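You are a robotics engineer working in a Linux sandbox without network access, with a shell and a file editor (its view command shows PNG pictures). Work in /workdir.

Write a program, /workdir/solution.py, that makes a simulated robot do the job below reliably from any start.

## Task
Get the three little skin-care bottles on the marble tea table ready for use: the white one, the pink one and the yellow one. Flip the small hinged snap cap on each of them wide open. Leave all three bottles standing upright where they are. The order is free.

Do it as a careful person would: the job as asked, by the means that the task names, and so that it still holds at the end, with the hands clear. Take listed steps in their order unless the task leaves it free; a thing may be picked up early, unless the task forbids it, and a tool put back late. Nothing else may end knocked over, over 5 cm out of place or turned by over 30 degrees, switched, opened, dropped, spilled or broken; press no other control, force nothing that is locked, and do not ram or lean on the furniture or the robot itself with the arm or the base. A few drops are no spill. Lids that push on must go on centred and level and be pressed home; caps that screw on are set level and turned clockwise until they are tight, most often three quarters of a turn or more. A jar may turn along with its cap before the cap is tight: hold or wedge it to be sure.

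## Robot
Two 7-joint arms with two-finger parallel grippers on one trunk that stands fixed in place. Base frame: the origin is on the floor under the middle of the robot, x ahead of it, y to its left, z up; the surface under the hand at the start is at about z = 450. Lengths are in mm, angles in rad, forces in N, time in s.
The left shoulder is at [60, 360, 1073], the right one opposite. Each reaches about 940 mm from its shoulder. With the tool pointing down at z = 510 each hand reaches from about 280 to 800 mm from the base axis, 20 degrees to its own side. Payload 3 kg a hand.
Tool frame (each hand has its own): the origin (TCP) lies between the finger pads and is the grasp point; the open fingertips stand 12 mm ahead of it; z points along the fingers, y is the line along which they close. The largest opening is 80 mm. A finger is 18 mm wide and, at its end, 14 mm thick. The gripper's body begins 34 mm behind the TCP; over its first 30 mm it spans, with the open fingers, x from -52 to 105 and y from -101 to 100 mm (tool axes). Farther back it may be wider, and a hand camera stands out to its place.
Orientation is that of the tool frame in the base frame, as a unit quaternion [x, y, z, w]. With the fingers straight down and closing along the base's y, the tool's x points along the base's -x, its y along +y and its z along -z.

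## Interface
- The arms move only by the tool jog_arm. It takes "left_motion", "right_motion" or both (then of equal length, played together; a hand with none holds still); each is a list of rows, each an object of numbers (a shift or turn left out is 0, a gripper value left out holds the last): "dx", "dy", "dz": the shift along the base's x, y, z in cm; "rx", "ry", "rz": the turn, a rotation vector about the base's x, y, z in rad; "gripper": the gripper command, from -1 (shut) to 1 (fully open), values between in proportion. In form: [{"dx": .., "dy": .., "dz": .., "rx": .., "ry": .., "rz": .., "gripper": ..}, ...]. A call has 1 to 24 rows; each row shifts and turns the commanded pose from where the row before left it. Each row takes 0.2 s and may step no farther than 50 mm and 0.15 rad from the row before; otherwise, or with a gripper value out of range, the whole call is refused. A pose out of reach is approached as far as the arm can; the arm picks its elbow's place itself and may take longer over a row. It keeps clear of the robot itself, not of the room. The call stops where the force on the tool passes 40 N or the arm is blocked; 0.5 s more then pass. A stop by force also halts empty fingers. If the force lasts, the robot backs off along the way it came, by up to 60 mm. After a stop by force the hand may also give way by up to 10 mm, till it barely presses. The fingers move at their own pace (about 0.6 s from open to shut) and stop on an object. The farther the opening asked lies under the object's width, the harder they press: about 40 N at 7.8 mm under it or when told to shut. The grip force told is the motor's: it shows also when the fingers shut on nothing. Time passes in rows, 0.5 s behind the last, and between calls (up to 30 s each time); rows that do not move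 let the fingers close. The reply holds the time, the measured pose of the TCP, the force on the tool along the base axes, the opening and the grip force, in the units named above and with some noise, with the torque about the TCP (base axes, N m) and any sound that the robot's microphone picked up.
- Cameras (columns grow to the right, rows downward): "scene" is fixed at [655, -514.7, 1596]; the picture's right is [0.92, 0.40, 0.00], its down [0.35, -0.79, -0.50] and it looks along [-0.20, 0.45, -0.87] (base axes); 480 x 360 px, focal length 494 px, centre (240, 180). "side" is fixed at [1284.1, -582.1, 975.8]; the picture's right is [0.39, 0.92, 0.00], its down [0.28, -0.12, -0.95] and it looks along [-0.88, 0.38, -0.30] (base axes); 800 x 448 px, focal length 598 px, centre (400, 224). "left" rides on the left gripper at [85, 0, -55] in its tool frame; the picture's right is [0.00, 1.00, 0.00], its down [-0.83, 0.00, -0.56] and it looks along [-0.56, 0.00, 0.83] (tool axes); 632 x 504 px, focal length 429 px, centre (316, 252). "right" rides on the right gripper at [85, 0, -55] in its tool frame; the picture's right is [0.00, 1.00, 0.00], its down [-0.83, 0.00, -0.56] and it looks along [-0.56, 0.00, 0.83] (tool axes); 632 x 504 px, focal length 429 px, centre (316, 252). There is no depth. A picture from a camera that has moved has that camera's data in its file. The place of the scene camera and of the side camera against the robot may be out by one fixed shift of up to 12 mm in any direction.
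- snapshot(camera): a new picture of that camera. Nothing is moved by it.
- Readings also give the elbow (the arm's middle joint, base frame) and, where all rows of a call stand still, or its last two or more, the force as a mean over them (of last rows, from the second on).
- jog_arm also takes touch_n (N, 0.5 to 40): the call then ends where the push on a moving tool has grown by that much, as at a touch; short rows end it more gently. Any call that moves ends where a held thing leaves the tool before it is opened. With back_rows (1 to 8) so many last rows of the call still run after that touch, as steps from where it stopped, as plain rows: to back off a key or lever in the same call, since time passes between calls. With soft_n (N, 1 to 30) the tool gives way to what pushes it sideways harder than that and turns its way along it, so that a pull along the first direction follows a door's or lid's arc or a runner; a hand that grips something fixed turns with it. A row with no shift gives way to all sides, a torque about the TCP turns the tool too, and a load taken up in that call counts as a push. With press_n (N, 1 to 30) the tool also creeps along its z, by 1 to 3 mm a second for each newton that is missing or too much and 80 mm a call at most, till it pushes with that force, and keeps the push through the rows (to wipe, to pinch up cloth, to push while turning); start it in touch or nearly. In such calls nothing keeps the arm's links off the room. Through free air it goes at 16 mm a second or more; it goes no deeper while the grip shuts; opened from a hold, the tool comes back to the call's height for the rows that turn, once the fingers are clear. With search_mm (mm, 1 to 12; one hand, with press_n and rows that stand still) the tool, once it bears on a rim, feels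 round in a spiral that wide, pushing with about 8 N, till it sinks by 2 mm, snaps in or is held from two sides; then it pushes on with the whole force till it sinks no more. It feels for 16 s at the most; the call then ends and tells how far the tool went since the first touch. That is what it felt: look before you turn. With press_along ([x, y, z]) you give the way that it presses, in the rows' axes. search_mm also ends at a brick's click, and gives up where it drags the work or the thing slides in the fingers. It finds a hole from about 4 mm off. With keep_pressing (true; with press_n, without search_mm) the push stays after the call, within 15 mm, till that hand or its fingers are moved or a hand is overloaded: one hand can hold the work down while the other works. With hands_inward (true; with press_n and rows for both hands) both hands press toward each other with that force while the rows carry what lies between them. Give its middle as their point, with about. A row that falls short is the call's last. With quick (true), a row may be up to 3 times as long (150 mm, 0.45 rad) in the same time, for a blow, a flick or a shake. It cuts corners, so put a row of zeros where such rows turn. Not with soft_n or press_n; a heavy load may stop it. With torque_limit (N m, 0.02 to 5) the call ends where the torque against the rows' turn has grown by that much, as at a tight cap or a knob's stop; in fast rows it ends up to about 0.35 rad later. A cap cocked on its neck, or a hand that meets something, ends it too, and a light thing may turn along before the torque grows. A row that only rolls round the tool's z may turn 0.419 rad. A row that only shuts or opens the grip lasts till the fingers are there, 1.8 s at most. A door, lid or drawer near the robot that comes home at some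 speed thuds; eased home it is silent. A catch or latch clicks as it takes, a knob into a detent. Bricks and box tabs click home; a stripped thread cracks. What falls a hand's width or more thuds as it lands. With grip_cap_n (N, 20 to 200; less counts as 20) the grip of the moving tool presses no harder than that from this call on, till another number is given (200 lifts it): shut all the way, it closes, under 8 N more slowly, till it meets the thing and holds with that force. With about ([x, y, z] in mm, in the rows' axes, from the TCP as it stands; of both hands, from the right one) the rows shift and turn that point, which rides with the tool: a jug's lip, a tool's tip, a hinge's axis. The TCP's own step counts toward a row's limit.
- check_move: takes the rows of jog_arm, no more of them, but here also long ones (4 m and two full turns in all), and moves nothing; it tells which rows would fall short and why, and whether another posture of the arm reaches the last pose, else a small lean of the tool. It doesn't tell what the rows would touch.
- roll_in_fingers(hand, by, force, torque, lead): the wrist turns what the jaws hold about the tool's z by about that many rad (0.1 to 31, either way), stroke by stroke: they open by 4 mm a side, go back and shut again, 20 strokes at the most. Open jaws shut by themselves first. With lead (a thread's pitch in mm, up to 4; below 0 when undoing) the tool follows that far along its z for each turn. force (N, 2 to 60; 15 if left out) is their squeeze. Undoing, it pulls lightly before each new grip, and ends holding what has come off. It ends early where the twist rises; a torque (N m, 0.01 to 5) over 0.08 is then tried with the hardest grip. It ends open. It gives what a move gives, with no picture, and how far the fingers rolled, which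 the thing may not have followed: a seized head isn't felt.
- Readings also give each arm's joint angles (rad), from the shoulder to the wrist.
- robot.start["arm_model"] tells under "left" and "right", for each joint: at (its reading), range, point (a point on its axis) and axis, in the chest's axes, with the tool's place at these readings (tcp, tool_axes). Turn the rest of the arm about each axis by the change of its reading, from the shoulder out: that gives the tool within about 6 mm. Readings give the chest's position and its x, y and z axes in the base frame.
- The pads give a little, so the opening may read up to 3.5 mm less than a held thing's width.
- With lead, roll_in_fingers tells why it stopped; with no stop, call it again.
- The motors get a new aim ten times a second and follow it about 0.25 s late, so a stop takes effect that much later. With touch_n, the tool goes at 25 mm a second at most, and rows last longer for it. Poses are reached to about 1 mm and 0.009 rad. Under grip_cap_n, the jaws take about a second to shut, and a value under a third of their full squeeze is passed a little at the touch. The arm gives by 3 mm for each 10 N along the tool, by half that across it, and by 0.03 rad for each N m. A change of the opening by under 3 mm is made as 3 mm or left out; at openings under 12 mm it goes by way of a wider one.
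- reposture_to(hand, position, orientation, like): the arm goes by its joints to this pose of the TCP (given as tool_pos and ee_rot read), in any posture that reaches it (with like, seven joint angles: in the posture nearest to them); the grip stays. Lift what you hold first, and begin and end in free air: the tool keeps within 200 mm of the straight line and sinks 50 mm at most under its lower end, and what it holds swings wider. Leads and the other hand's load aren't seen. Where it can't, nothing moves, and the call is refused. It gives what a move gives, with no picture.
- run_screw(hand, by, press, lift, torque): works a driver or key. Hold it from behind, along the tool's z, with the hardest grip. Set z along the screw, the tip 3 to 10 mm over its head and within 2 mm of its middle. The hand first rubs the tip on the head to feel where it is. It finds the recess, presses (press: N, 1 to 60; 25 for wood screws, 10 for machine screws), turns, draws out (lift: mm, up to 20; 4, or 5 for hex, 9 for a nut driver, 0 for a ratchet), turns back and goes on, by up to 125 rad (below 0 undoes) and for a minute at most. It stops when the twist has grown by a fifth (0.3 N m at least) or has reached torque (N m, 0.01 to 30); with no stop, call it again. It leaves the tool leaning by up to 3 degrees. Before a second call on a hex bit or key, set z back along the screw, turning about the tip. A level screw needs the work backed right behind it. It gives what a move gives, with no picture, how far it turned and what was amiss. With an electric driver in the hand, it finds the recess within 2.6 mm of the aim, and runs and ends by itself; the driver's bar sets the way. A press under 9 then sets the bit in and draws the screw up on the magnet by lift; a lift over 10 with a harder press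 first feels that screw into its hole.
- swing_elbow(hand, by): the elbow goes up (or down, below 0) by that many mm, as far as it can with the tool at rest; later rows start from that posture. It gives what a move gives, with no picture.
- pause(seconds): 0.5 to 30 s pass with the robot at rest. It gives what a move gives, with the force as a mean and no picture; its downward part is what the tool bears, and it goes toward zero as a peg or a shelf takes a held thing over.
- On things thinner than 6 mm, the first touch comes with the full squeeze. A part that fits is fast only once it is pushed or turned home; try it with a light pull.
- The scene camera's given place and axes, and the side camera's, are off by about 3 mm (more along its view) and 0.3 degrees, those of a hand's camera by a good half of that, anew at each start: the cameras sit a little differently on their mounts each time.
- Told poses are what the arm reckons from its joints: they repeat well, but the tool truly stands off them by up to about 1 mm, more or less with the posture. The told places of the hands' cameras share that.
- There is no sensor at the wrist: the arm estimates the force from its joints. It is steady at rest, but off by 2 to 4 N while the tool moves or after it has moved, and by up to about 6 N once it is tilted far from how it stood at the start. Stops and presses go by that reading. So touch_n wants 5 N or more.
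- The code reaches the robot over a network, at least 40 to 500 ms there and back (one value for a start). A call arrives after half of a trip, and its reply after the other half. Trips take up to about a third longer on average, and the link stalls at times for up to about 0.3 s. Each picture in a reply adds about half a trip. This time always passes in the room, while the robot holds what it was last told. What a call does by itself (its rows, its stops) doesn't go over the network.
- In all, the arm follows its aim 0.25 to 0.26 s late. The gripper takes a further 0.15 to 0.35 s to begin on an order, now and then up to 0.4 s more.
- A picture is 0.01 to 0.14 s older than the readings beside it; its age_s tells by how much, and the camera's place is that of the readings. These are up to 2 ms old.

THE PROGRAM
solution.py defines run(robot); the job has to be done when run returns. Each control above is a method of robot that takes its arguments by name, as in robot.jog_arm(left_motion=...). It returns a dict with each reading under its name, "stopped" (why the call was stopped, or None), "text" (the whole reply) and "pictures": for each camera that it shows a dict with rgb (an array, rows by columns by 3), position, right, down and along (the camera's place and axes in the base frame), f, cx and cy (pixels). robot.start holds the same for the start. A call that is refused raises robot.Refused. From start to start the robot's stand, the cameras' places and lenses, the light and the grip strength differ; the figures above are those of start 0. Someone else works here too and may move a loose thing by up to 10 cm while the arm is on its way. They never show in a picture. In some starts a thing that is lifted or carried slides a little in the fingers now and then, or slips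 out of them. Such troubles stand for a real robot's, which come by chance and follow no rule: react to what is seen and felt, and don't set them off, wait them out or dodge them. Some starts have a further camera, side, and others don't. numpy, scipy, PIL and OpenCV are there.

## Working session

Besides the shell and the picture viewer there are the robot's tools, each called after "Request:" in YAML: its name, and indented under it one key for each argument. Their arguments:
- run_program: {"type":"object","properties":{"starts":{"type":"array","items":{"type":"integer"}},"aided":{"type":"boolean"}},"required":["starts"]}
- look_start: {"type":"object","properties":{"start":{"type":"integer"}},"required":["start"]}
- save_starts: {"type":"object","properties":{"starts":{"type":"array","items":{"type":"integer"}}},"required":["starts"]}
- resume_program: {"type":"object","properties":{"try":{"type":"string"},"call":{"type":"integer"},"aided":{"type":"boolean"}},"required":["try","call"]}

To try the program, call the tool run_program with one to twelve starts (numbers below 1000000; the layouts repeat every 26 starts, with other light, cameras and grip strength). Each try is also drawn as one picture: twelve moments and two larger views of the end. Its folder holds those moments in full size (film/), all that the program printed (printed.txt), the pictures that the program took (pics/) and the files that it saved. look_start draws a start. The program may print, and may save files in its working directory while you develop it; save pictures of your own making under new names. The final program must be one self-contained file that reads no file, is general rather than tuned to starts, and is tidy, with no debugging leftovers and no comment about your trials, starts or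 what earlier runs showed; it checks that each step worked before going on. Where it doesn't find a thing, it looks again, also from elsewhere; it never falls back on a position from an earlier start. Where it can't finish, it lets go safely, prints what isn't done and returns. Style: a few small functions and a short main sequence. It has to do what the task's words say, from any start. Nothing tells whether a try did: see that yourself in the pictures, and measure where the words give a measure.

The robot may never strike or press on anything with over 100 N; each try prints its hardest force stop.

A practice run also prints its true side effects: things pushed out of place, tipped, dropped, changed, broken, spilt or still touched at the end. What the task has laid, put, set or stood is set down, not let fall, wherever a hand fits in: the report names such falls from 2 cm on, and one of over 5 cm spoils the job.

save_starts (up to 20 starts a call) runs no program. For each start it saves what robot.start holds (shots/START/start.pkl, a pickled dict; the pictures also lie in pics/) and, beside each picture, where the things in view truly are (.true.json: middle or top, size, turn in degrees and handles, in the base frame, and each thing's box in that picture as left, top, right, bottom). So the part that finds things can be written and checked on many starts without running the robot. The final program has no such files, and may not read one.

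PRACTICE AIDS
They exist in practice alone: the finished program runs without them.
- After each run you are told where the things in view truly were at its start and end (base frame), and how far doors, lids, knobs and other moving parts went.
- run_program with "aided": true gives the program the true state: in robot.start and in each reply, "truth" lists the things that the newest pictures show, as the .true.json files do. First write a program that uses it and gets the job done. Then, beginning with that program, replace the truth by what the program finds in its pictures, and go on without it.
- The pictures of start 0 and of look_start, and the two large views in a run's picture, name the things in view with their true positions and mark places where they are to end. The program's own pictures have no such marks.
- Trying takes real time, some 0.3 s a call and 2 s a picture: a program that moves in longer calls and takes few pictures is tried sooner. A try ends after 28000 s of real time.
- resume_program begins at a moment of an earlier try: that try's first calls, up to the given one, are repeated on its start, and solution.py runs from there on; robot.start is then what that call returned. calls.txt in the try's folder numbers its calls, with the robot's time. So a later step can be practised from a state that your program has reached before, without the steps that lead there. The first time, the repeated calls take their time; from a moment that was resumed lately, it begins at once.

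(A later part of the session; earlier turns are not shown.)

Request:
run_program:
  starts: [128,129,130,131,132,133,134,135,136,137,138,139]

```text
start 128: the program ran to its end; ended at 289 s after 151 calls; force stops 0; side effects: none; picture: runs/030_start128/film.png
truly, at the start (base frame, mm): hand gel bottle lid middle [715.0, -139.0, 593.0], turned to -0.0 degrees (shut 0.0, open 150.0); face lotion bottle lid middle [429.0, -30.0, 593.0], turned to -0.0 degrees (shut 0.0, open 150.0); baby oil bottle lid middle [449.0, 170.0, 583.0], turned to -0.0 degrees (shut 0.0, open 150.0); remote control middle [641.0, -293.0, 565.0], turned 145.0 degrees; baby oil bottle middle [450.0, 170.0, 514.0], turned -90.0 degrees; snack tub middle [680.0, -320.0, 530.0], turned 145.0 degrees; snack tub middle [665.0, -535.0, 618.0], turned 145.0 degrees; hand gel bottle middle [715.0, -140.0, 519.0], turned 145.0 degrees; fruit bowl middle [395.0, -330.0, 509.0], turned 145.0 degrees; mandarin middle [415.0, -290.0, 477.0], turned -80.0 degrees; wipes pack middle [900.0, 350.0, 487.0], turned 180.0 degrees; food tub lid middle [665.0, -535.0, 542.0], turned 145.0 degrees; mandarin middle [421.0, -366.0, 477.0], turned -130.0 degrees; face lotion bottle middle [430.0, -30.0, 519.0], turned -90.0 degrees; mandarin middle [353.0, -335.0, 477.0], turned -180.0 degrees
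truly, at the end (base frame, mm): hand gel bottle lid middle [696.0, -167.0, 593.0], turned to 149.8 degrees (shut 0.0, open 150.0); face lotion bottle lid middle [464.0, -30.0, 593.0], turned to 150.0 degrees (shut 0.0, open 150.0); baby oil bottle lid middle [483.0, 170.0, 584.0], turned to 146.5 degrees (shut 0.0, open 150.0); snack tub middle [665.0, -535.0, 618.0], turned 145.0 degrees; water flask cap middle [790.0, -650.0, 730.0], turned 145.0 degrees; food tub lid middle [665.0, -535.0, 542.0], turned 145.0 degrees; fruit bowl middle [395.0, -330.0, 509.0], turned 145.0 degrees; mandarin middle [421.0, -366.0, 477.0], turned -130.0 degrees; remote control middle [641.0, -293.0, 565.0], turned 145.0 degrees
truly, parts that move: hand gel bottle lid turns from 0 (shut) to 150 (open) degrees: -0 at the start, -0 to 149.8 on the way, 149.8 at the end; face lotion bottle lid turns from 0 (shut) to 150 (open) degrees: -0 at the start, -0 to 150 on the way, 150 at the end; baby oil bottle lid turns from 0 (shut) to 150 (open) degrees: -0 at the start, -0 to 146.5 on the way, 146.5 at the end
white bottle: right hand to [ 696. -142.]
  the lid stands at 0 degrees
  the lid stands at 24 degrees
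  the lid stands at 64 degrees
  the lid stands at 148 degrees
pink bottle: left hand to [428. -35.]
  the lid stands at 0 degrees
  the lid stands at 18 degrees
  the lid stands at 68 degrees
  the lid stands at 150 degrees
yellow bottle: right hand to [449. 171.]
  the lid stands at 0 degrees
  the lid stands at 20 degrees
  the lid stands at 61 degrees
  the lid stands at 146 degrees
All three caps are wide open.

start 129: the program ran to its end; ended at 288 s after 152 calls; force stops 0; side effects: none; picture: runs/030_start129/film.png
truly, at the start (base frame, mm): hand gel bottle lid middle [715.0, -139.0, 593.0], turned to -0.0 degrees (shut 0.0, open 150.0); face lotion bottle lid middle [429.0, -30.0, 593.0], turned to -0.0 degrees (shut 0.0, open 150.0); baby oil bottle lid middle [449.0, 170.0, 583.0], turned to -0.0 degrees (shut 0.0, open 150.0); remote control middle [641.0, -293.0, 565.0], turned 145.0 degrees; baby oil bottle middle [450.0, 170.0, 514.0], turned -90.0 degrees; snack tub middle [680.0, -320.0, 530.0], turned 145.0 degrees; snack tub middle [665.0, -535.0, 618.0], turned 145.0 degrees; fruit bowl middle [395.0, -330.0, 509.0], turned 145.0 degrees; hand gel bottle middle [715.0, -140.0, 519.0], turned 145.0 degrees; mandarin middle [421.0, -366.0, 477.0], turned -130.0 degrees; food tub lid middle [665.0, -535.0, 542.0], turned 145.0 degrees; face lotion bottle middle [430.0, -30.0, 519.0], turned -90.0 degrees; mandarin middle [353.0, -335.0, 477.0], turned -180.0 degrees
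truly, at the end (base frame, mm): hand gel bottle lid middle [696.0, -166.0, 593.0], turned to 150.0 degrees (shut 0.0, open 150.0); face lotion bottle lid middle [464.0, -30.0, 594.0], turned to 145.7 degrees (shut 0.0, open 150.0); baby oil bottle lid middle [482.0, 170.0, 583.0], turned to 149.1 degrees (shut 0.0, open 150.0); snack tub middle [665.0, -535.0, 618.0], turned 145.0 degrees; water flask cap middle [790.0, -650.0, 730.0], turned 145.0 degrees; food tub lid middle [665.0, -535.0, 542.0], turned 145.0 degrees; fruit bowl middle [395.0, -330.0, 509.0], turned 145.0 degrees; mandarin middle [421.0, -366.0, 477.0], turned -130.0 degrees; remote control middle [641.0, -293.0, 565.0], turned 145.0 degrees
truly, parts that move: hand gel bottle lid turns from 0 (shut) to 150 (open) degrees: -0 at the start, -0 to 150 on the way, 150 at the end; face lotion bottle lid turns from 0 (shut) to 150 (open) degrees: -0 at the start, -0 to 145.7 on the way, 145.7 at the end; baby oil bottle lid turns from 0 (shut) to 150 (open) degrees: -0 at the start, -0 to 149.1 on the way, 149.1 at the end
white bottle: right hand to [ 707. -141.]
  the lid stands at 0 degrees
  the lid stands at 21 degrees
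  the lid stands at 64 degrees
  the lid stands at 150 degrees
pink bottle: left hand to [429. -31.]
  the lid stands at 0 degrees
  the lid stands at 33 degrees
  the lid stands at 66 degrees
  the lid stands at 146 degrees
yellow bottle: right hand to [451. 174.]
  the lid stands at 0 degrees
  the lid stands at 44 degrees
  the lid stands at 67 degrees
  the lid stands at 148 degrees
All three caps are wide open.

start 130: the program ran to its end; ended at 251 s after 155 calls; force stops 0; side effects: none; picture: runs/030_start130/film.png
truly, at the start (base frame, mm): hand gel bottle lid middle [715.0, -190.0, 593.0], turned to -0.0 degrees (shut 0.0, open 150.0); face lotion bottle lid middle [429.0, -80.0, 593.0], turned to -0.0 degrees (shut 0.0, open 150.0); baby oil bottle lid middle [449.0, 120.0, 583.0], turned to -0.0 degrees (shut 0.0, open 150.0); remote control middle [641.0, -343.0, 565.0], turned 145.0 degrees; face lotion bottle middle [430.0, -80.0, 519.0], turned -90.0 degrees; fruit bowl middle [395.0, -380.0, 509.0], turned 145.0 degrees; mandarin middle [415.0, -340.0, 477.0], turned -80.0 degrees; baby oil bottle middle [450.0, 120.0, 514.0], turned -90.0 degrees; mandarin middle [421.0, -416.0, 477.0], turned -130.0 degrees; mandarin middle [353.0, -385.0, 477.0], turned 180.0 degrees; snack tub middle [680.0, -370.0, 530.0], turned 145.0 degrees; hand gel bottle middle [715.0, -190.0, 519.0], turned 145.0 degrees; wipes pack middle [900.0, 300.0, 487.0], turned 180.0 degrees
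truly, at the end (base frame, mm): hand gel bottle lid middle [696.0, -217.0, 593.0], turned to 150.0 degrees (shut 0.0, open 150.0); face lotion bottle lid middle [463.0, -80.0, 594.0], turned to 147.0 degrees (shut 0.0, open 150.0); baby oil bottle lid middle [484.0, 120.0, 583.0], turned to 150.0 degrees (shut 0.0, open 150.0); snack tub middle [665.0, -585.0, 618.0], turned 145.0 degrees; food tub lid middle [665.0, -585.0, 542.0], turned 145.0 degrees; water flask cap middle [790.0, -700.0, 730.0], turned 145.0 degrees; fruit bowl middle [395.0, -380.0, 509.0], turned 145.0 degrees; remote control middle [641.0, -343.0, 565.0], turned 145.0 degrees; mandarin middle [421.0, -416.0, 477.0], turned -130.0 degrees; mandarin middle [353.0, -385.0, 477.0], turned 180.0 degrees
truly, parts that move: hand gel bottle lid turns from 0 (shut) to 150 (open) degrees: -0 at the start, -0 to 150 on the way, 150 at the end; face lotion bottle lid turns from 0 (shut) to 150 (open) degrees: -0 at the start, -0 to 147 on the way, 147 at the end; baby oil bottle lid turns from 0 (shut) to 150 (open) degrees: -0 at the start, -0 to 150 on the way, 150 at the end
white bottle: right hand to [ 700. -187.]
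  the lid stands at 0 degrees
  the lid stands at 19 degrees
  the lid stands at 64 degrees
  the lid stands at 150 degrees
pink bottle: left hand to [425. -80.]
  the lid stands at 0 degrees
  the lid stands at 30 degrees
  the lid stands at 67 degrees
  the lid stands at 147 degrees
yellow bottle: right hand to [444. 120.]
  the lid stands at 1 degrees
  the lid stands at 33 degrees
  the lid stands at 62 degrees
  the lid stands at 150 degrees
All three caps are wide open.

start 131: the program ran to its end; ended at 239 s after 159 calls; force stops 0; side effects: none; picture: runs/030_start131/film.png
truly, at the start (base frame, mm): hand gel bottle lid middle [715.0, -90.0, 593.0], turned to -0.0 degrees (shut 0.0, open 150.0); face lotion bottle lid middle [429.0, 20.0, 593.0], turned to -0.0 degrees (shut 0.0, open 150.0); baby oil bottle lid middle [449.0, 220.0, 583.0], turned to -0.0 degrees (shut 0.0, open 150.0); remote control middle [641.0, -243.0, 565.0], turned 145.0 degrees; baby oil bottle middle [450.0, 220.0, 514.0], turned -90.0 degrees; snack tub middle [680.0, -270.0, 530.0], turned 145.0 degrees; hand gel bottle middle [715.0, -90.0, 519.0], turned 145.0 degrees; snack tub middle [665.0, -485.0, 618.0], turned 145.0 degrees; fruit bowl middle [395.0, -280.0, 509.0], turned 145.0 degrees; face lotion bottle middle [430.0, 20.0, 519.0], turned -90.0 degrees; mandarin middle [415.0, -240.0, 477.0], turned -80.0 degrees; food tub lid middle [665.0, -485.0, 542.0], turned 145.0 degrees; mandarin middle [421.0, -316.0, 477.0], turned -130.0 degrees; wipes pack middle [900.0, 400.0, 487.0], turned 180.0 degrees; kitchen roll middle [970.0, 100.0, 580.0], turned 180.0 degrees; mandarin middle [353.0, -285.0, 477.0], turned 180.0 degrees
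truly, at the end (base frame, mm): hand gel bottle lid middle [697.0, -118.0, 593.0], turned to 150.0 degrees (shut 0.0, open 150.0); face lotion bottle lid middle [463.0, 20.0, 594.0], turned to 147.1 degrees (shut 0.0, open 150.0); baby oil bottle lid middle [484.0, 220.0, 583.0], turned to 149.1 degrees (shut 0.0, open 150.0); snack tub middle [665.0, -485.0, 618.0], turned 145.0 degrees; water flask cap middle [790.0, -600.0, 730.0], turned 145.0 degrees; food tub lid middle [665.0, -485.0, 542.0], turned 145.0 degrees
truly, parts that move: hand gel bottle lid turns from 0 (shut) to 150 (open) degrees: -0 at the start, -0 to 150 on the way, 150 at the end; face lotion bottle lid turns from 0 (shut) to 150 (open) degrees: -0 at the start, -0 to 147.1 on the way, 147.1 at the end; baby oil bottle lid turns from 0 (shut) to 150 (open) degrees: -0 at the start, -0 to 149.1 on the way, 149.1 at the end
white bottle: right hand to [706. -96.]
  the lid stands at 1 degrees
  the lid stands at 28 degrees
  the lid stands at 69 degrees
  the lid stands at 150 degrees
pink bottle: right hand to [430.  14.]
  the lid stands at 0 degrees
  the lid stands at 37 degrees
  the lid stands at 68 degrees
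  the lid stands at 147 degrees
yellow bottle: right hand to [451. 221.]
  the lid stands at 0 degrees
  the lid stands at 28 degrees
  the lid stands at 69 degrees
  the lid stands at 149 degrees
All three caps are wide open.

start 132: the program ran to its end; ended at 261 s after 153 calls; force stops 0; side effects: none; picture: runs/030_start132/film.png
truly, at the start (base frame, mm): hand gel bottle lid middle [715.0, -139.0, 593.0], turned to -0.0 degrees (shut 0.0, open 150.0); face lotion bottle lid middle [429.0, -30.0, 593.0], turned to -0.0 degrees (shut 0.0, open 150.0); baby oil bottle lid middle [449.0, 170.0, 583.0], turned to -0.0 degrees (shut 0.0, open 150.0); remote control middle [641.0, -293.0, 565.0], turned 145.0 degrees; snack tub middle [680.0, -320.0, 530.0], turned 145.0 degrees; hand gel bottle middle [715.0, -140.0, 519.0], turned 145.0 degrees; snack tub middle [665.0, -535.0, 618.0], turned 145.0 degrees; baby oil bottle middle [450.0, 170.0, 514.0], turned -90.0 degrees; food tub lid middle [665.0, -535.0, 542.0], turned 145.0 degrees; fruit bowl middle [395.0, -330.0, 509.0], turned 145.0 degrees; mandarin middle [415.0, -290.0, 477.0], turned -80.0 degrees; mandarin middle [421.0, -366.0, 477.0], turned -130.0 degrees; face lotion bottle middle [430.0, -30.0, 519.0], turned -90.0 degrees; water flask cap middle [790.0, -650.0, 730.0], turned 145.0 degrees; food tub middle [665.0, -535.0, 497.0], turned 145.0 degrees
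truly, at the end (base frame, mm): hand gel bottle lid middle [696.0, -167.0, 593.0], turned to 150.0 degrees (shut 0.0, open 150.0); face lotion bottle lid middle [463.0, -29.0, 593.0], turned to 150.0 degrees (shut 0.0, open 150.0); baby oil bottle lid middle [483.0, 170.0, 583.0], turned to 150.0 degrees (shut 0.0, open 150.0); snack tub middle [665.0, -535.0, 618.0], turned 145.0 degrees; water flask cap middle [790.0, -650.0, 730.0], turned 145.0 degrees; food tub lid middle [665.0, -535.0, 542.0], turned 145.0 degrees; fruit bowl middle [395.0, -330.0, 509.0], turned 145.0 degrees; mandarin middle [421.0, -366.0, 477.0], turned -130.0 degrees; remote control middle [641.0, -293.0, 565.0], turned 145.0 degrees
truly, parts that move: hand gel bottle lid turns from 0 (shut) to 150 (open) degrees: -0 at the start, -0 to 150 on the way, 150 at the end; face lotion bottle lid turns from 0 (shut) to 150 (open) degrees: -0 at the start, -0 to 150 on the way, 150 at the end; baby oil bottle lid turns from 0 (shut) to 150 (open) degrees: -0 at the start, -0 to 150 on the way, 150 at the end
white bottle: right hand to [ 704. -139.]
  the lid stands at 0 degrees
  the lid stands at 23 degrees
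  the lid stands at 64 degrees
  the lid stands at 150 degrees
pink bottle: left hand to [430. -31.]
  the lid stands at 0 degrees
  the lid stands at 22 degrees
  the lid stands at 64 degrees
  the lid stands at 150 degrees
yellow bottle: right hand to [452. 173.]
  the lid stands at 0 degrees
  the lid stands at 21 degrees
  the lid stands at 67 degrees
  the lid stands at 149 degrees
All three caps are wide open.

start 133: the program ran to its end; ended at 268 s after 159 calls; force stops 0; side effects: none; picture: runs/030_start133/film.png
truly, at the start (base frame, mm): hand gel bottle lid middle [715.0, -189.0, 593.0], turned to -0.0 degrees (shut 0.0, open 150.0); face lotion bottle lid middle [429.0, -80.0, 593.0], turned to -0.0 degrees (shut 0.0, open 150.0); baby oil bottle lid middle [449.0, 120.0, 583.0], turned to -0.0 degrees (shut 0.0, open 150.0); remote control middle [641.0, -343.0, 565.0], turned 145.0 degrees; snack tub middle [680.0, -370.0, 530.0], turned 145.0 degrees; snack tub middle [665.0, -585.0, 618.0], turned 145.0 degrees; fruit bowl middle [395.0, -380.0, 509.0], turned 145.0 degrees; mandarin middle [421.0, -416.0, 477.0], turned -130.0 degrees; food tub lid middle [665.0, -585.0, 542.0], turned 145.0 degrees; hand gel bottle middle [715.0, -190.0, 519.0], turned 145.0 degrees; baby oil bottle middle [450.0, 120.0, 514.0], turned -90.0 degrees; mandarin middle [353.0, -385.0, 477.0], turned -180.0 degrees; food tub middle [665.0, -585.0, 497.0], turned 145.0 degrees; face lotion bottle middle [430.0, -80.0, 519.0], turned -90.0 degrees
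truly, at the end (base frame, mm): hand gel bottle lid middle [696.0, -218.0, 593.0], turned to 149.8 degrees (shut 0.0, open 150.0); face lotion bottle lid middle [463.0, -80.0, 594.0], turned to 146.0 degrees (shut 0.0, open 150.0); baby oil bottle lid middle [483.0, 120.0, 585.0], turned to 144.1 degrees (shut 0.0, open 150.0); snack tub middle [665.0, -585.0, 618.0], turned 145.0 degrees; food tub lid middle [665.0, -585.0, 542.0], turned 145.0 degrees; fruit bowl middle [395.0, -380.0, 509.0], turned 145.0 degrees; water flask cap middle [790.0, -700.0, 730.0], turned 145.0 degrees; remote control middle [641.0, -343.0, 565.0], turned 145.0 degrees; mandarin middle [421.0, -416.0, 477.0], turned -130.0 degrees; mandarin middle [353.0, -385.0, 477.0], turned -180.0 degrees; mandarin middle [415.0, -340.0, 477.0], turned -80.0 degrees
truly, parts that move: hand gel bottle lid turns from 0 (shut) to 150 (open) degrees: -0 at the start, -0 to 149.8 on the way, 149.8 at the end; face lotion bottle lid turns from 0 (shut) to 150 (open) degrees: -0 at the start, -0 to 146 on the way, 146 at the end; baby oil bottle lid turns from 0 (shut) to 150 (open) degrees: -0 at the start, -0 to 144.1 on the way, 144.1 at the end
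white bottle: right hand to [ 700. -191.]
  the lid stands at 0 degrees
  the lid stands at 32 degrees
  the lid stands at 66 degrees
  the lid stands at 149 degrees
pink bottle: left hand to [424. -83.]
  the lid stands at 0 degrees
  the lid stands at 21 degrees
  the lid stands at 67 degrees
  the lid stands at 146 degrees
yellow bottle: right hand to [444. 112.]
  the lid stands at 0 degrees
  the lid stands at 29 degrees
  the lid stands at 63 degrees
  the lid stands at 144 degrees
All three caps are wide open.

start 134: the program ran to its end; ended at 245 s after 157 calls; force stops 0; side effects: none; picture: runs/030_start134/film.png
truly, at the start (base frame, mm): hand gel bottle lid middle [715.0, -89.0, 593.0], turned to -0.0 degrees (shut 0.0, open 150.0); face lotion bottle lid middle [429.0, 20.0, 593.0], turned to -0.0 degrees (shut 0.0, open 150.0); baby oil bottle lid middle [449.0, 220.0, 583.0], turned to -0.0 degrees (shut 0.0, open 150.0); baby oil bottle middle [450.0, 220.0, 514.0], turned -90.0 degrees; remote control middle [641.0, -243.0, 565.0], turned 145.0 degrees; fruit bowl middle [395.0, -280.0, 509.0], turned 145.0 degrees; snack tub middle [680.0, -270.0, 530.0], turned 145.0 degrees; mandarin middle [415.0, -240.0, 477.0], turned -80.0 degrees; snack tub middle [665.0, -485.0, 618.0], turned 145.0 degrees; mandarin middle [421.0, -316.0, 477.0], turned -130.0 degrees; hand gel bottle middle [715.0, -90.0, 519.0], turned 145.0 degrees; face lotion bottle middle [430.0, 20.0, 519.0], turned -90.0 degrees; wipes pack middle [900.0, 400.0, 487.0], turned 180.0 degrees; food tub lid middle [665.0, -485.0, 542.0], turned 145.0 degrees
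truly, at the end (base frame, mm): hand gel bottle lid middle [696.0, -118.0, 593.0], turned to 150.0 degrees (shut 0.0, open 150.0); face lotion bottle lid middle [464.0, 20.0, 593.0], turned to 148.5 degrees (shut 0.0, open 150.0); baby oil bottle lid middle [483.0, 220.0, 583.0], turned to 149.7 degrees (shut 0.0, open 150.0); snack tub middle [665.0, -485.0, 618.0], turned 145.0 degrees; water flask cap middle [790.0, -600.0, 730.0], turned 145.0 degrees; food tub lid middle [665.0, -485.0, 542.0], turned 145.0 degrees
truly, parts that move: hand gel bottle lid turns from 0 (shut) to 150 (open) degrees: -0 at the start, -0 to 150 on the way, 150 at the end; face lotion bottle lid turns from 0 (shut) to 150 (open) degrees: -0 at the start, -0 to 148.5 on the way, 148.5 at the end; baby oil bottle lid turns from 0 (shut) to 150 (open) degrees: -0 at the start, -0 to 149.7 on the way, 149.7 at the end
white bottle: right hand to [704. -93.]
  the lid stands at 0 degrees
  the lid stands at 27 degrees
  the lid stands at 70 degrees
  the lid stands at 150 degrees
pink bottle: right hand to [431.  18.]
  the lid stands at 0 degrees
  the lid stands at 28 degrees
  the lid stands at 70 degrees
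  the lid stands at 149 degrees
yellow bottle: right hand to [453. 223.]
  the lid stands at 0 degrees
  the lid stands at 29 degrees
  the lid stands at 69 degrees
  the lid stands at 150 degrees
All three caps are wide open.

start 135: the program ran to its end; ended at 293 s after 156 calls; force stops 0; side effects: none; picture: runs/030_start135/film.png
truly, at the start (base frame, mm): hand gel bottle lid middle [715.0, -139.0, 593.0], turned to -0.0 degrees (shut 0.0, open 150.0); face lotion bottle lid middle [429.0, -30.0, 593.0], turned to -0.0 degrees (shut 0.0, open 150.0); baby oil bottle lid middle [449.0, 170.0, 583.0], turned to -0.0 degrees (shut 0.0, open 150.0); remote control middle [641.0, -293.0, 565.0], turned 145.0 degrees; baby oil bottle middle [450.0, 170.0, 514.0], turned -90.0 degrees; hand gel bottle middle [715.0, -140.0, 519.0], turned 145.0 degrees; snack tub middle [680.0, -320.0, 530.0], turned 145.0 degrees; face lotion bottle middle [430.0, -30.0, 519.0], turned -90.0 degrees; snack tub middle [665.0, -535.0, 618.0], turned 145.0 degrees; food tub lid middle [665.0, -535.0, 542.0], turned 145.0 degrees; fruit bowl middle [395.0, -330.0, 509.0], turned 145.0 degrees; mandarin middle [415.0, -290.0, 477.0], turned -80.0 degrees
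truly, at the end (base frame, mm): hand gel bottle lid middle [697.0, -167.0, 593.0], turned to 150.0 degrees (shut 0.0, open 150.0); face lotion bottle lid middle [465.0, -30.0, 593.0], turned to 150.0 degrees (shut 0.0, open 150.0); baby oil bottle lid middle [483.0, 170.0, 583.0], turned to 148.6 degrees (shut 0.0, open 150.0); snack tub middle [665.0, -535.0, 618.0], turned 145.0 degrees; water flask cap middle [790.0, -650.0, 730.0], turned 145.0 degrees; food tub lid middle [665.0, -535.0, 542.0], turned 145.0 degrees; fruit bowl middle [395.0, -330.0, 509.0], turned 145.0 degrees; mandarin middle [421.0, -366.0, 477.0], turned -130.0 degrees; remote control middle [641.0, -293.0, 565.0], turned 145.0 degrees
truly, parts that move: hand gel bottle lid turns from 0 (shut) to 150 (open) degrees: -0 at the start, -0 to 150 on the way, 150 at the end; face lotion bottle lid turns from 0 (shut) to 150 (open) degrees: -0 at the start, -0 to 150 on the way, 150 at the end; baby oil bottle lid turns from 0 (shut) to 150 (open) degrees: -0 at the start, -0 to 148.6 on the way, 148.6 at the end
white bottle: right hand to [ 701. -141.]
  the lid stands at 0 degrees
  the lid stands at 30 degrees
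  the lid stands at 66 degrees
  the lid stands at 149 degrees
pink bottle: left hand to [429. -33.]
  the lid stands at 0 degrees
  the lid stands at 27 degrees
  the lid stands at 68 degrees
  the lid stands at 150 degrees
yellow bottle: right hand to [450. 167.]
  the lid stands at 0 degrees
  the lid stands at 29 degrees
  the lid stands at 68 degrees
  the lid stands at 147 degrees
All three caps are wide open.

start 136: the program ran to its end; ended at 270 s after 151 calls; force stops 0; side effects: none; picture: runs/030_start136/film.png
truly, at the start (base frame, mm): hand gel bottle lid middle [715.0, -190.0, 593.0], turned to -0.0 degrees (shut 0.0, open 150.0); face lotion bottle lid middle [429.0, -80.0, 593.0], turned to -0.0 degrees (shut 0.0, open 150.0); baby oil bottle lid middle [449.0, 120.0, 583.0], turned to -0.0 degrees (shut 0.0, open 150.0); baby oil bottle middle [450.0, 120.0, 514.0], turned -90.0 degrees; snack tub middle [665.0, -585.0, 618.0], turned 145.0 degrees; food tub lid middle [665.0, -585.0, 542.0], turned 145.0 degrees; fruit bowl middle [395.0, -380.0, 509.0], turned 145.0 degrees; mandarin middle [421.0, -416.0, 477.0], turned -130.0 degrees; face lotion bottle middle [430.0, -80.0, 519.0], turned -90.0 degrees; kitchen roll middle [970.0, 0.0, 580.0], turned 180.0 degrees; mandarin middle [353.0, -385.0, 477.0], turned 180.0 degrees; wipes pack middle [900.0, 300.0, 487.0], turned 180.0 degrees
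truly, at the end (base frame, mm): hand gel bottle lid middle [696.0, -218.0, 593.0], turned to 150.0 degrees (shut 0.0, open 150.0); face lotion bottle lid middle [464.0, -80.0, 593.0], turned to 149.0 degrees (shut 0.0, open 150.0); baby oil bottle lid middle [484.0, 120.0, 583.0], turned to 150.0 degrees (shut 0.0, open 150.0); snack tub middle [665.0, -585.0, 618.0], turned 145.0 degrees; food tub lid middle [665.0, -585.0, 542.0], turned 145.0 degrees; water flask cap middle [790.0, -700.0, 730.0], turned 145.0 degrees; fruit bowl middle [395.0, -380.0, 509.0], turned 145.0 degrees; remote control middle [641.0, -343.0, 565.0], turned 145.0 degrees; mandarin middle [421.0, -416.0, 477.0], turned -130.0 degrees; mandarin middle [353.0, -385.0, 477.0], turned 180.0 degrees
truly, parts that move: hand gel bottle lid turns from 0 (shut) to 150 (open) degrees: -0 at the start, -0 to 150 on the way, 150 at the end; face lotion bottle lid turns from 0 (shut) to 150 (open) degrees: -0 at the start, -0 to 149 on the way, 149 at the end; baby oil bottle lid turns from 0 (shut) to 150 (open) degrees: -0 at the start, -0 to 150 on the way, 150 at the end
white bottle: right hand to [ 707. -190.]
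  the lid stands at 0 degrees
  the lid stands at 28 degrees
  the lid stands at 67 degrees
  the lid stands at 150 degrees
pink bottle: left hand to [431. -83.]
  the lid stands at 0 degrees
  the lid stands at 39 degrees
  the lid stands at 60 degrees
  the lid stands at 149 degrees
yellow bottle: right hand to [453. 118.]
  the lid stands at 0 degrees
  the lid stands at 30 degrees
  the lid stands at 70 degrees
  the lid stands at 150 degrees
All three caps are wide open.

start 137: the program ran to its end; ended at 256 s after 156 calls; force stops 0; side effects: none; picture: runs/030_start137/film.png
truly, at the start (base frame, mm): hand gel bottle lid middle [715.0, -89.0, 593.0], turned to -0.0 degrees (shut 0.0, open 150.0); face lotion bottle lid middle [429.0, 20.0, 593.0], turned to -0.0 degrees (shut 0.0, open 150.0); baby oil bottle lid middle [449.0, 220.0, 583.0], turned to -0.0 degrees (shut 0.0, open 150.0); remote control middle [641.0, -243.0, 565.0], turned 145.0 degrees; baby oil bottle middle [450.0, 220.0, 514.0], turned -90.0 degrees; snack tub middle [680.0, -270.0, 530.0], turned 145.0 degrees; fruit bowl middle [395.0, -280.0, 509.0], turned 145.0 degrees; hand gel bottle middle [715.0, -90.0, 519.0], turned 145.0 degrees; mandarin middle [415.0, -240.0, 477.0], turned -80.0 degrees; snack tub middle [665.0, -485.0, 618.0], turned 145.0 degrees; face lotion bottle middle [430.0, 20.0, 519.0], turned -90.0 degrees; mandarin middle [421.0, -316.0, 477.0], turned -130.0 degrees; mandarin middle [353.0, -285.0, 477.0], turned -180.0 degrees; food tub lid middle [665.0, -485.0, 542.0], turned 145.0 degrees
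truly, at the end (base frame, mm): hand gel bottle lid middle [696.0, -118.0, 593.0], turned to 150.0 degrees (shut 0.0, open 150.0); face lotion bottle lid middle [464.0, 20.0, 593.0], turned to 150.0 degrees (shut 0.0, open 150.0); baby oil bottle lid middle [483.0, 220.0, 583.0], turned to 150.0 degrees (shut 0.0, open 150.0); snack tub middle [665.0, -485.0, 618.0], turned 145.0 degrees; water flask cap middle [790.0, -600.0, 730.0], turned 145.0 degrees; food tub lid middle [665.0, -485.0, 542.0], turned 145.0 degrees
truly, parts that move: hand gel bottle lid turns from 0 (shut) to 150 (open) degrees: -0 at the start, -0 to 150 on the way, 150 at the end; face lotion bottle lid turns from 0 (shut) to 150 (open) degrees: -0 at the start, -0 to 150 on the way, 150 at the end; baby oil bottle lid turns from 0 (shut) to 150 (open) degrees: -0 at the start, -0 to 150 on the way, 150 at the end
white bottle: right hand to [710. -92.]
  the lid stands at 1 degrees
  the lid stands at 23 degrees
  the lid stands at 75 degrees
  the lid stands at 150 degrees
pink bottle: right hand to [430.  18.]
  the lid stands at 0 degrees
  the lid stands at 20 degrees
  the lid stands at 76 degrees
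  the lid stands at 149 degrees
yellow bottle: right hand to [452. 224.]
  the lid stands at 0 degrees
  the lid stands at 24 degrees
  the lid stands at 72 degrees
  the lid stands at 149 degrees
All three caps are wide open.

start 138: the program ran to its end; ended at 296 s after 152 calls; force stops 0; side effects: none; picture: runs/030_start138/film.png
truly, at the start (base frame, mm): hand gel bottle lid middle [715.0, -139.0, 593.0], turned to -0.0 degrees (shut 0.0, open 150.0); face lotion bottle lid middle [429.0, -30.0, 593.0], turned to -0.0 degrees (shut 0.0, open 150.0); baby oil bottle lid middle [449.0, 170.0, 583.0], turned to -0.0 degrees (shut 0.0, open 150.0); remote control middle [641.0, -293.0, 565.0], turned 145.0 degrees; baby oil bottle middle [450.0, 170.0, 514.0], turned -90.0 degrees; snack tub middle [680.0, -320.0, 530.0], turned 145.0 degrees; hand gel bottle middle [715.0, -140.0, 519.0], turned 145.0 degrees; snack tub middle [665.0, -535.0, 618.0], turned 145.0 degrees; fruit bowl middle [395.0, -330.0, 509.0], turned 145.0 degrees; wipes pack middle [900.0, 350.0, 487.0], turned 180.0 degrees; mandarin middle [415.0, -290.0, 477.0], turned -80.0 degrees; mandarin middle [421.0, -366.0, 477.0], turned -130.0 degrees; food tub lid middle [665.0, -535.0, 542.0], turned 145.0 degrees; kitchen roll middle [970.0, 50.0, 580.0], turned -180.0 degrees; face lotion bottle middle [430.0, -30.0, 519.0], turned -90.0 degrees; mandarin middle [353.0, -335.0, 477.0], turned -180.0 degrees
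truly, at the end (base frame, mm): hand gel bottle lid middle [696.0, -167.0, 593.0], turned to 150.0 degrees (shut 0.0, open 150.0); face lotion bottle lid middle [463.0, -30.0, 593.0], turned to 148.8 degrees (shut 0.0, open 150.0); baby oil bottle lid middle [483.0, 170.0, 584.0], turned to 146.1 degrees (shut 0.0, open 150.0); snack tub middle [665.0, -535.0, 618.0], turned 145.0 degrees; water flask cap middle [790.0, -650.0, 730.0], turned 145.0 degrees; food tub lid middle [665.0, -535.0, 542.0], turned 145.0 degrees; fruit bowl middle [395.0, -330.0, 509.0], turned 145.0 degrees; mandarin middle [421.0, -366.0, 477.0], turned -130.0 degrees; remote control middle [641.0, -293.0, 565.0], turned 145.0 degrees
truly, parts that move: hand gel bottle lid turns from 0 (shut) to 150 (open) degrees: -0 at the start, -0 to 150 on the way, 150 at the end; face lotion bottle lid turns from 0 (shut) to 150 (open) degrees: -0 at the start, -0 to 148.8 on the way, 148.8 at the end; baby oil bottle lid turns from 0 (shut) to 150 (open) degrees: -0 at the start, -0 to 146.1 on the way, 146.1 at the end
white bottle: right hand to [ 701. -141.]
  the lid stands at 0 degrees
  the lid stands at 31 degrees
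  the lid stands at 66 degrees
  the lid stands at 150 degrees
pink bottle: left hand to [428. -32.]
  the lid stands at 0 degrees
  the lid stands at 34 degrees
  the lid stands at 65 degrees
  the lid stands at 150 degrees
yellow bottle: right hand to [449. 171.]
  the lid stands at 0 degrees
  the lid stands at 43 degrees
  the lid stands at 67 degrees
  the lid stands at 146 degrees
All three caps are wide open.

start 139: the program ran to its end; ended at 296 s after 152 calls; force stops 0; side effects: none; picture: runs/030_start139/film.png
truly, at the start (base frame, mm): hand gel bottle lid middle [715.0, -189.0, 593.0], turned to -0.0 degrees (shut 0.0, open 150.0); face lotion bottle lid middle [429.0, -80.0, 593.0], turned to -0.0 degrees (shut 0.0, open 150.0); baby oil bottle lid middle [449.0, 120.0, 583.0], turned to -0.0 degrees (shut 0.0, open 150.0); remote control middle [641.0, -343.0, 565.0], turned 145.0 degrees; snack tub middle [680.0, -370.0, 530.0], turned 145.0 degrees; fruit bowl middle [395.0, -380.0, 509.0], turned 145.0 degrees; baby oil bottle middle [450.0, 120.0, 514.0], turned -90.0 degrees; mandarin middle [415.0, -340.0, 477.0], turned -80.0 degrees; hand gel bottle middle [715.0, -190.0, 519.0], turned 145.0 degrees; mandarin middle [421.0, -416.0, 477.0], turned -130.0 degrees; face lotion bottle middle [430.0, -80.0, 519.0], turned -90.0 degrees; mandarin middle [353.0, -385.0, 477.0], turned -180.0 degrees; snack tub middle [665.0, -585.0, 618.0], turned 145.0 degrees; food tub lid middle [665.0, -585.0, 542.0], turned 145.0 degrees
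truly, at the end (base frame, mm): hand gel bottle lid middle [696.0, -218.0, 593.0], turned to 150.0 degrees (shut 0.0, open 150.0); face lotion bottle lid middle [463.0, -80.0, 593.0], turned to 148.3 degrees (shut 0.0, open 150.0); baby oil bottle lid middle [483.0, 120.0, 583.0], turned to 150.0 degrees (shut 0.0, open 150.0); snack tub middle [665.0, -585.0, 618.0], turned 145.0 degrees; food tub lid middle [665.0, -585.0, 542.0], turned 145.0 degrees; water flask cap middle [790.0, -700.0, 730.0], turned 145.0 degrees; fruit bowl middle [395.0, -380.0, 509.0], turned 145.0 degrees; remote control middle [641.0, -343.0, 565.0], turned 145.0 degrees; mandarin middle [421.0, -416.0, 477.0], turned -130.0 degrees; mandarin middle [353.0, -385.0, 477.0], turned -180.0 degrees
truly, parts that move: hand gel bottle lid turns from 0 (shut) to 150 (open) degrees: -0 at the start, -0 to 150 on the way, 150 at the end; face lotion bottle lid turns from 0 (shut) to 150 (open) degrees: -0 at the start, -0 to 148.3 on the way, 148.3 at the end; baby oil bottle lid turns from 0 (shut) to 150 (open) degrees: -0 at the start, -0 to 150 on the way, 150 at the end
white bottle: right hand to [ 706. -192.]
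  the lid stands at 0 degrees
  the lid stands at 29 degrees
  the lid stands at 70 degrees
  the lid stands at 150 degrees
pink bottle: left hand to [428. -83.]
  the lid stands at 0 degrees
  the lid stands at 20 degrees
  the lid stands at 69 degrees
  the lid stands at 149 degrees
yellow bottle: right hand to [450. 119.]
  the lid stands at 0 degrees
  the lid stands at 25 degrees
  the lid stands at 67 degrees
  the lid stands at 150 degrees
All three caps are wide open.
```

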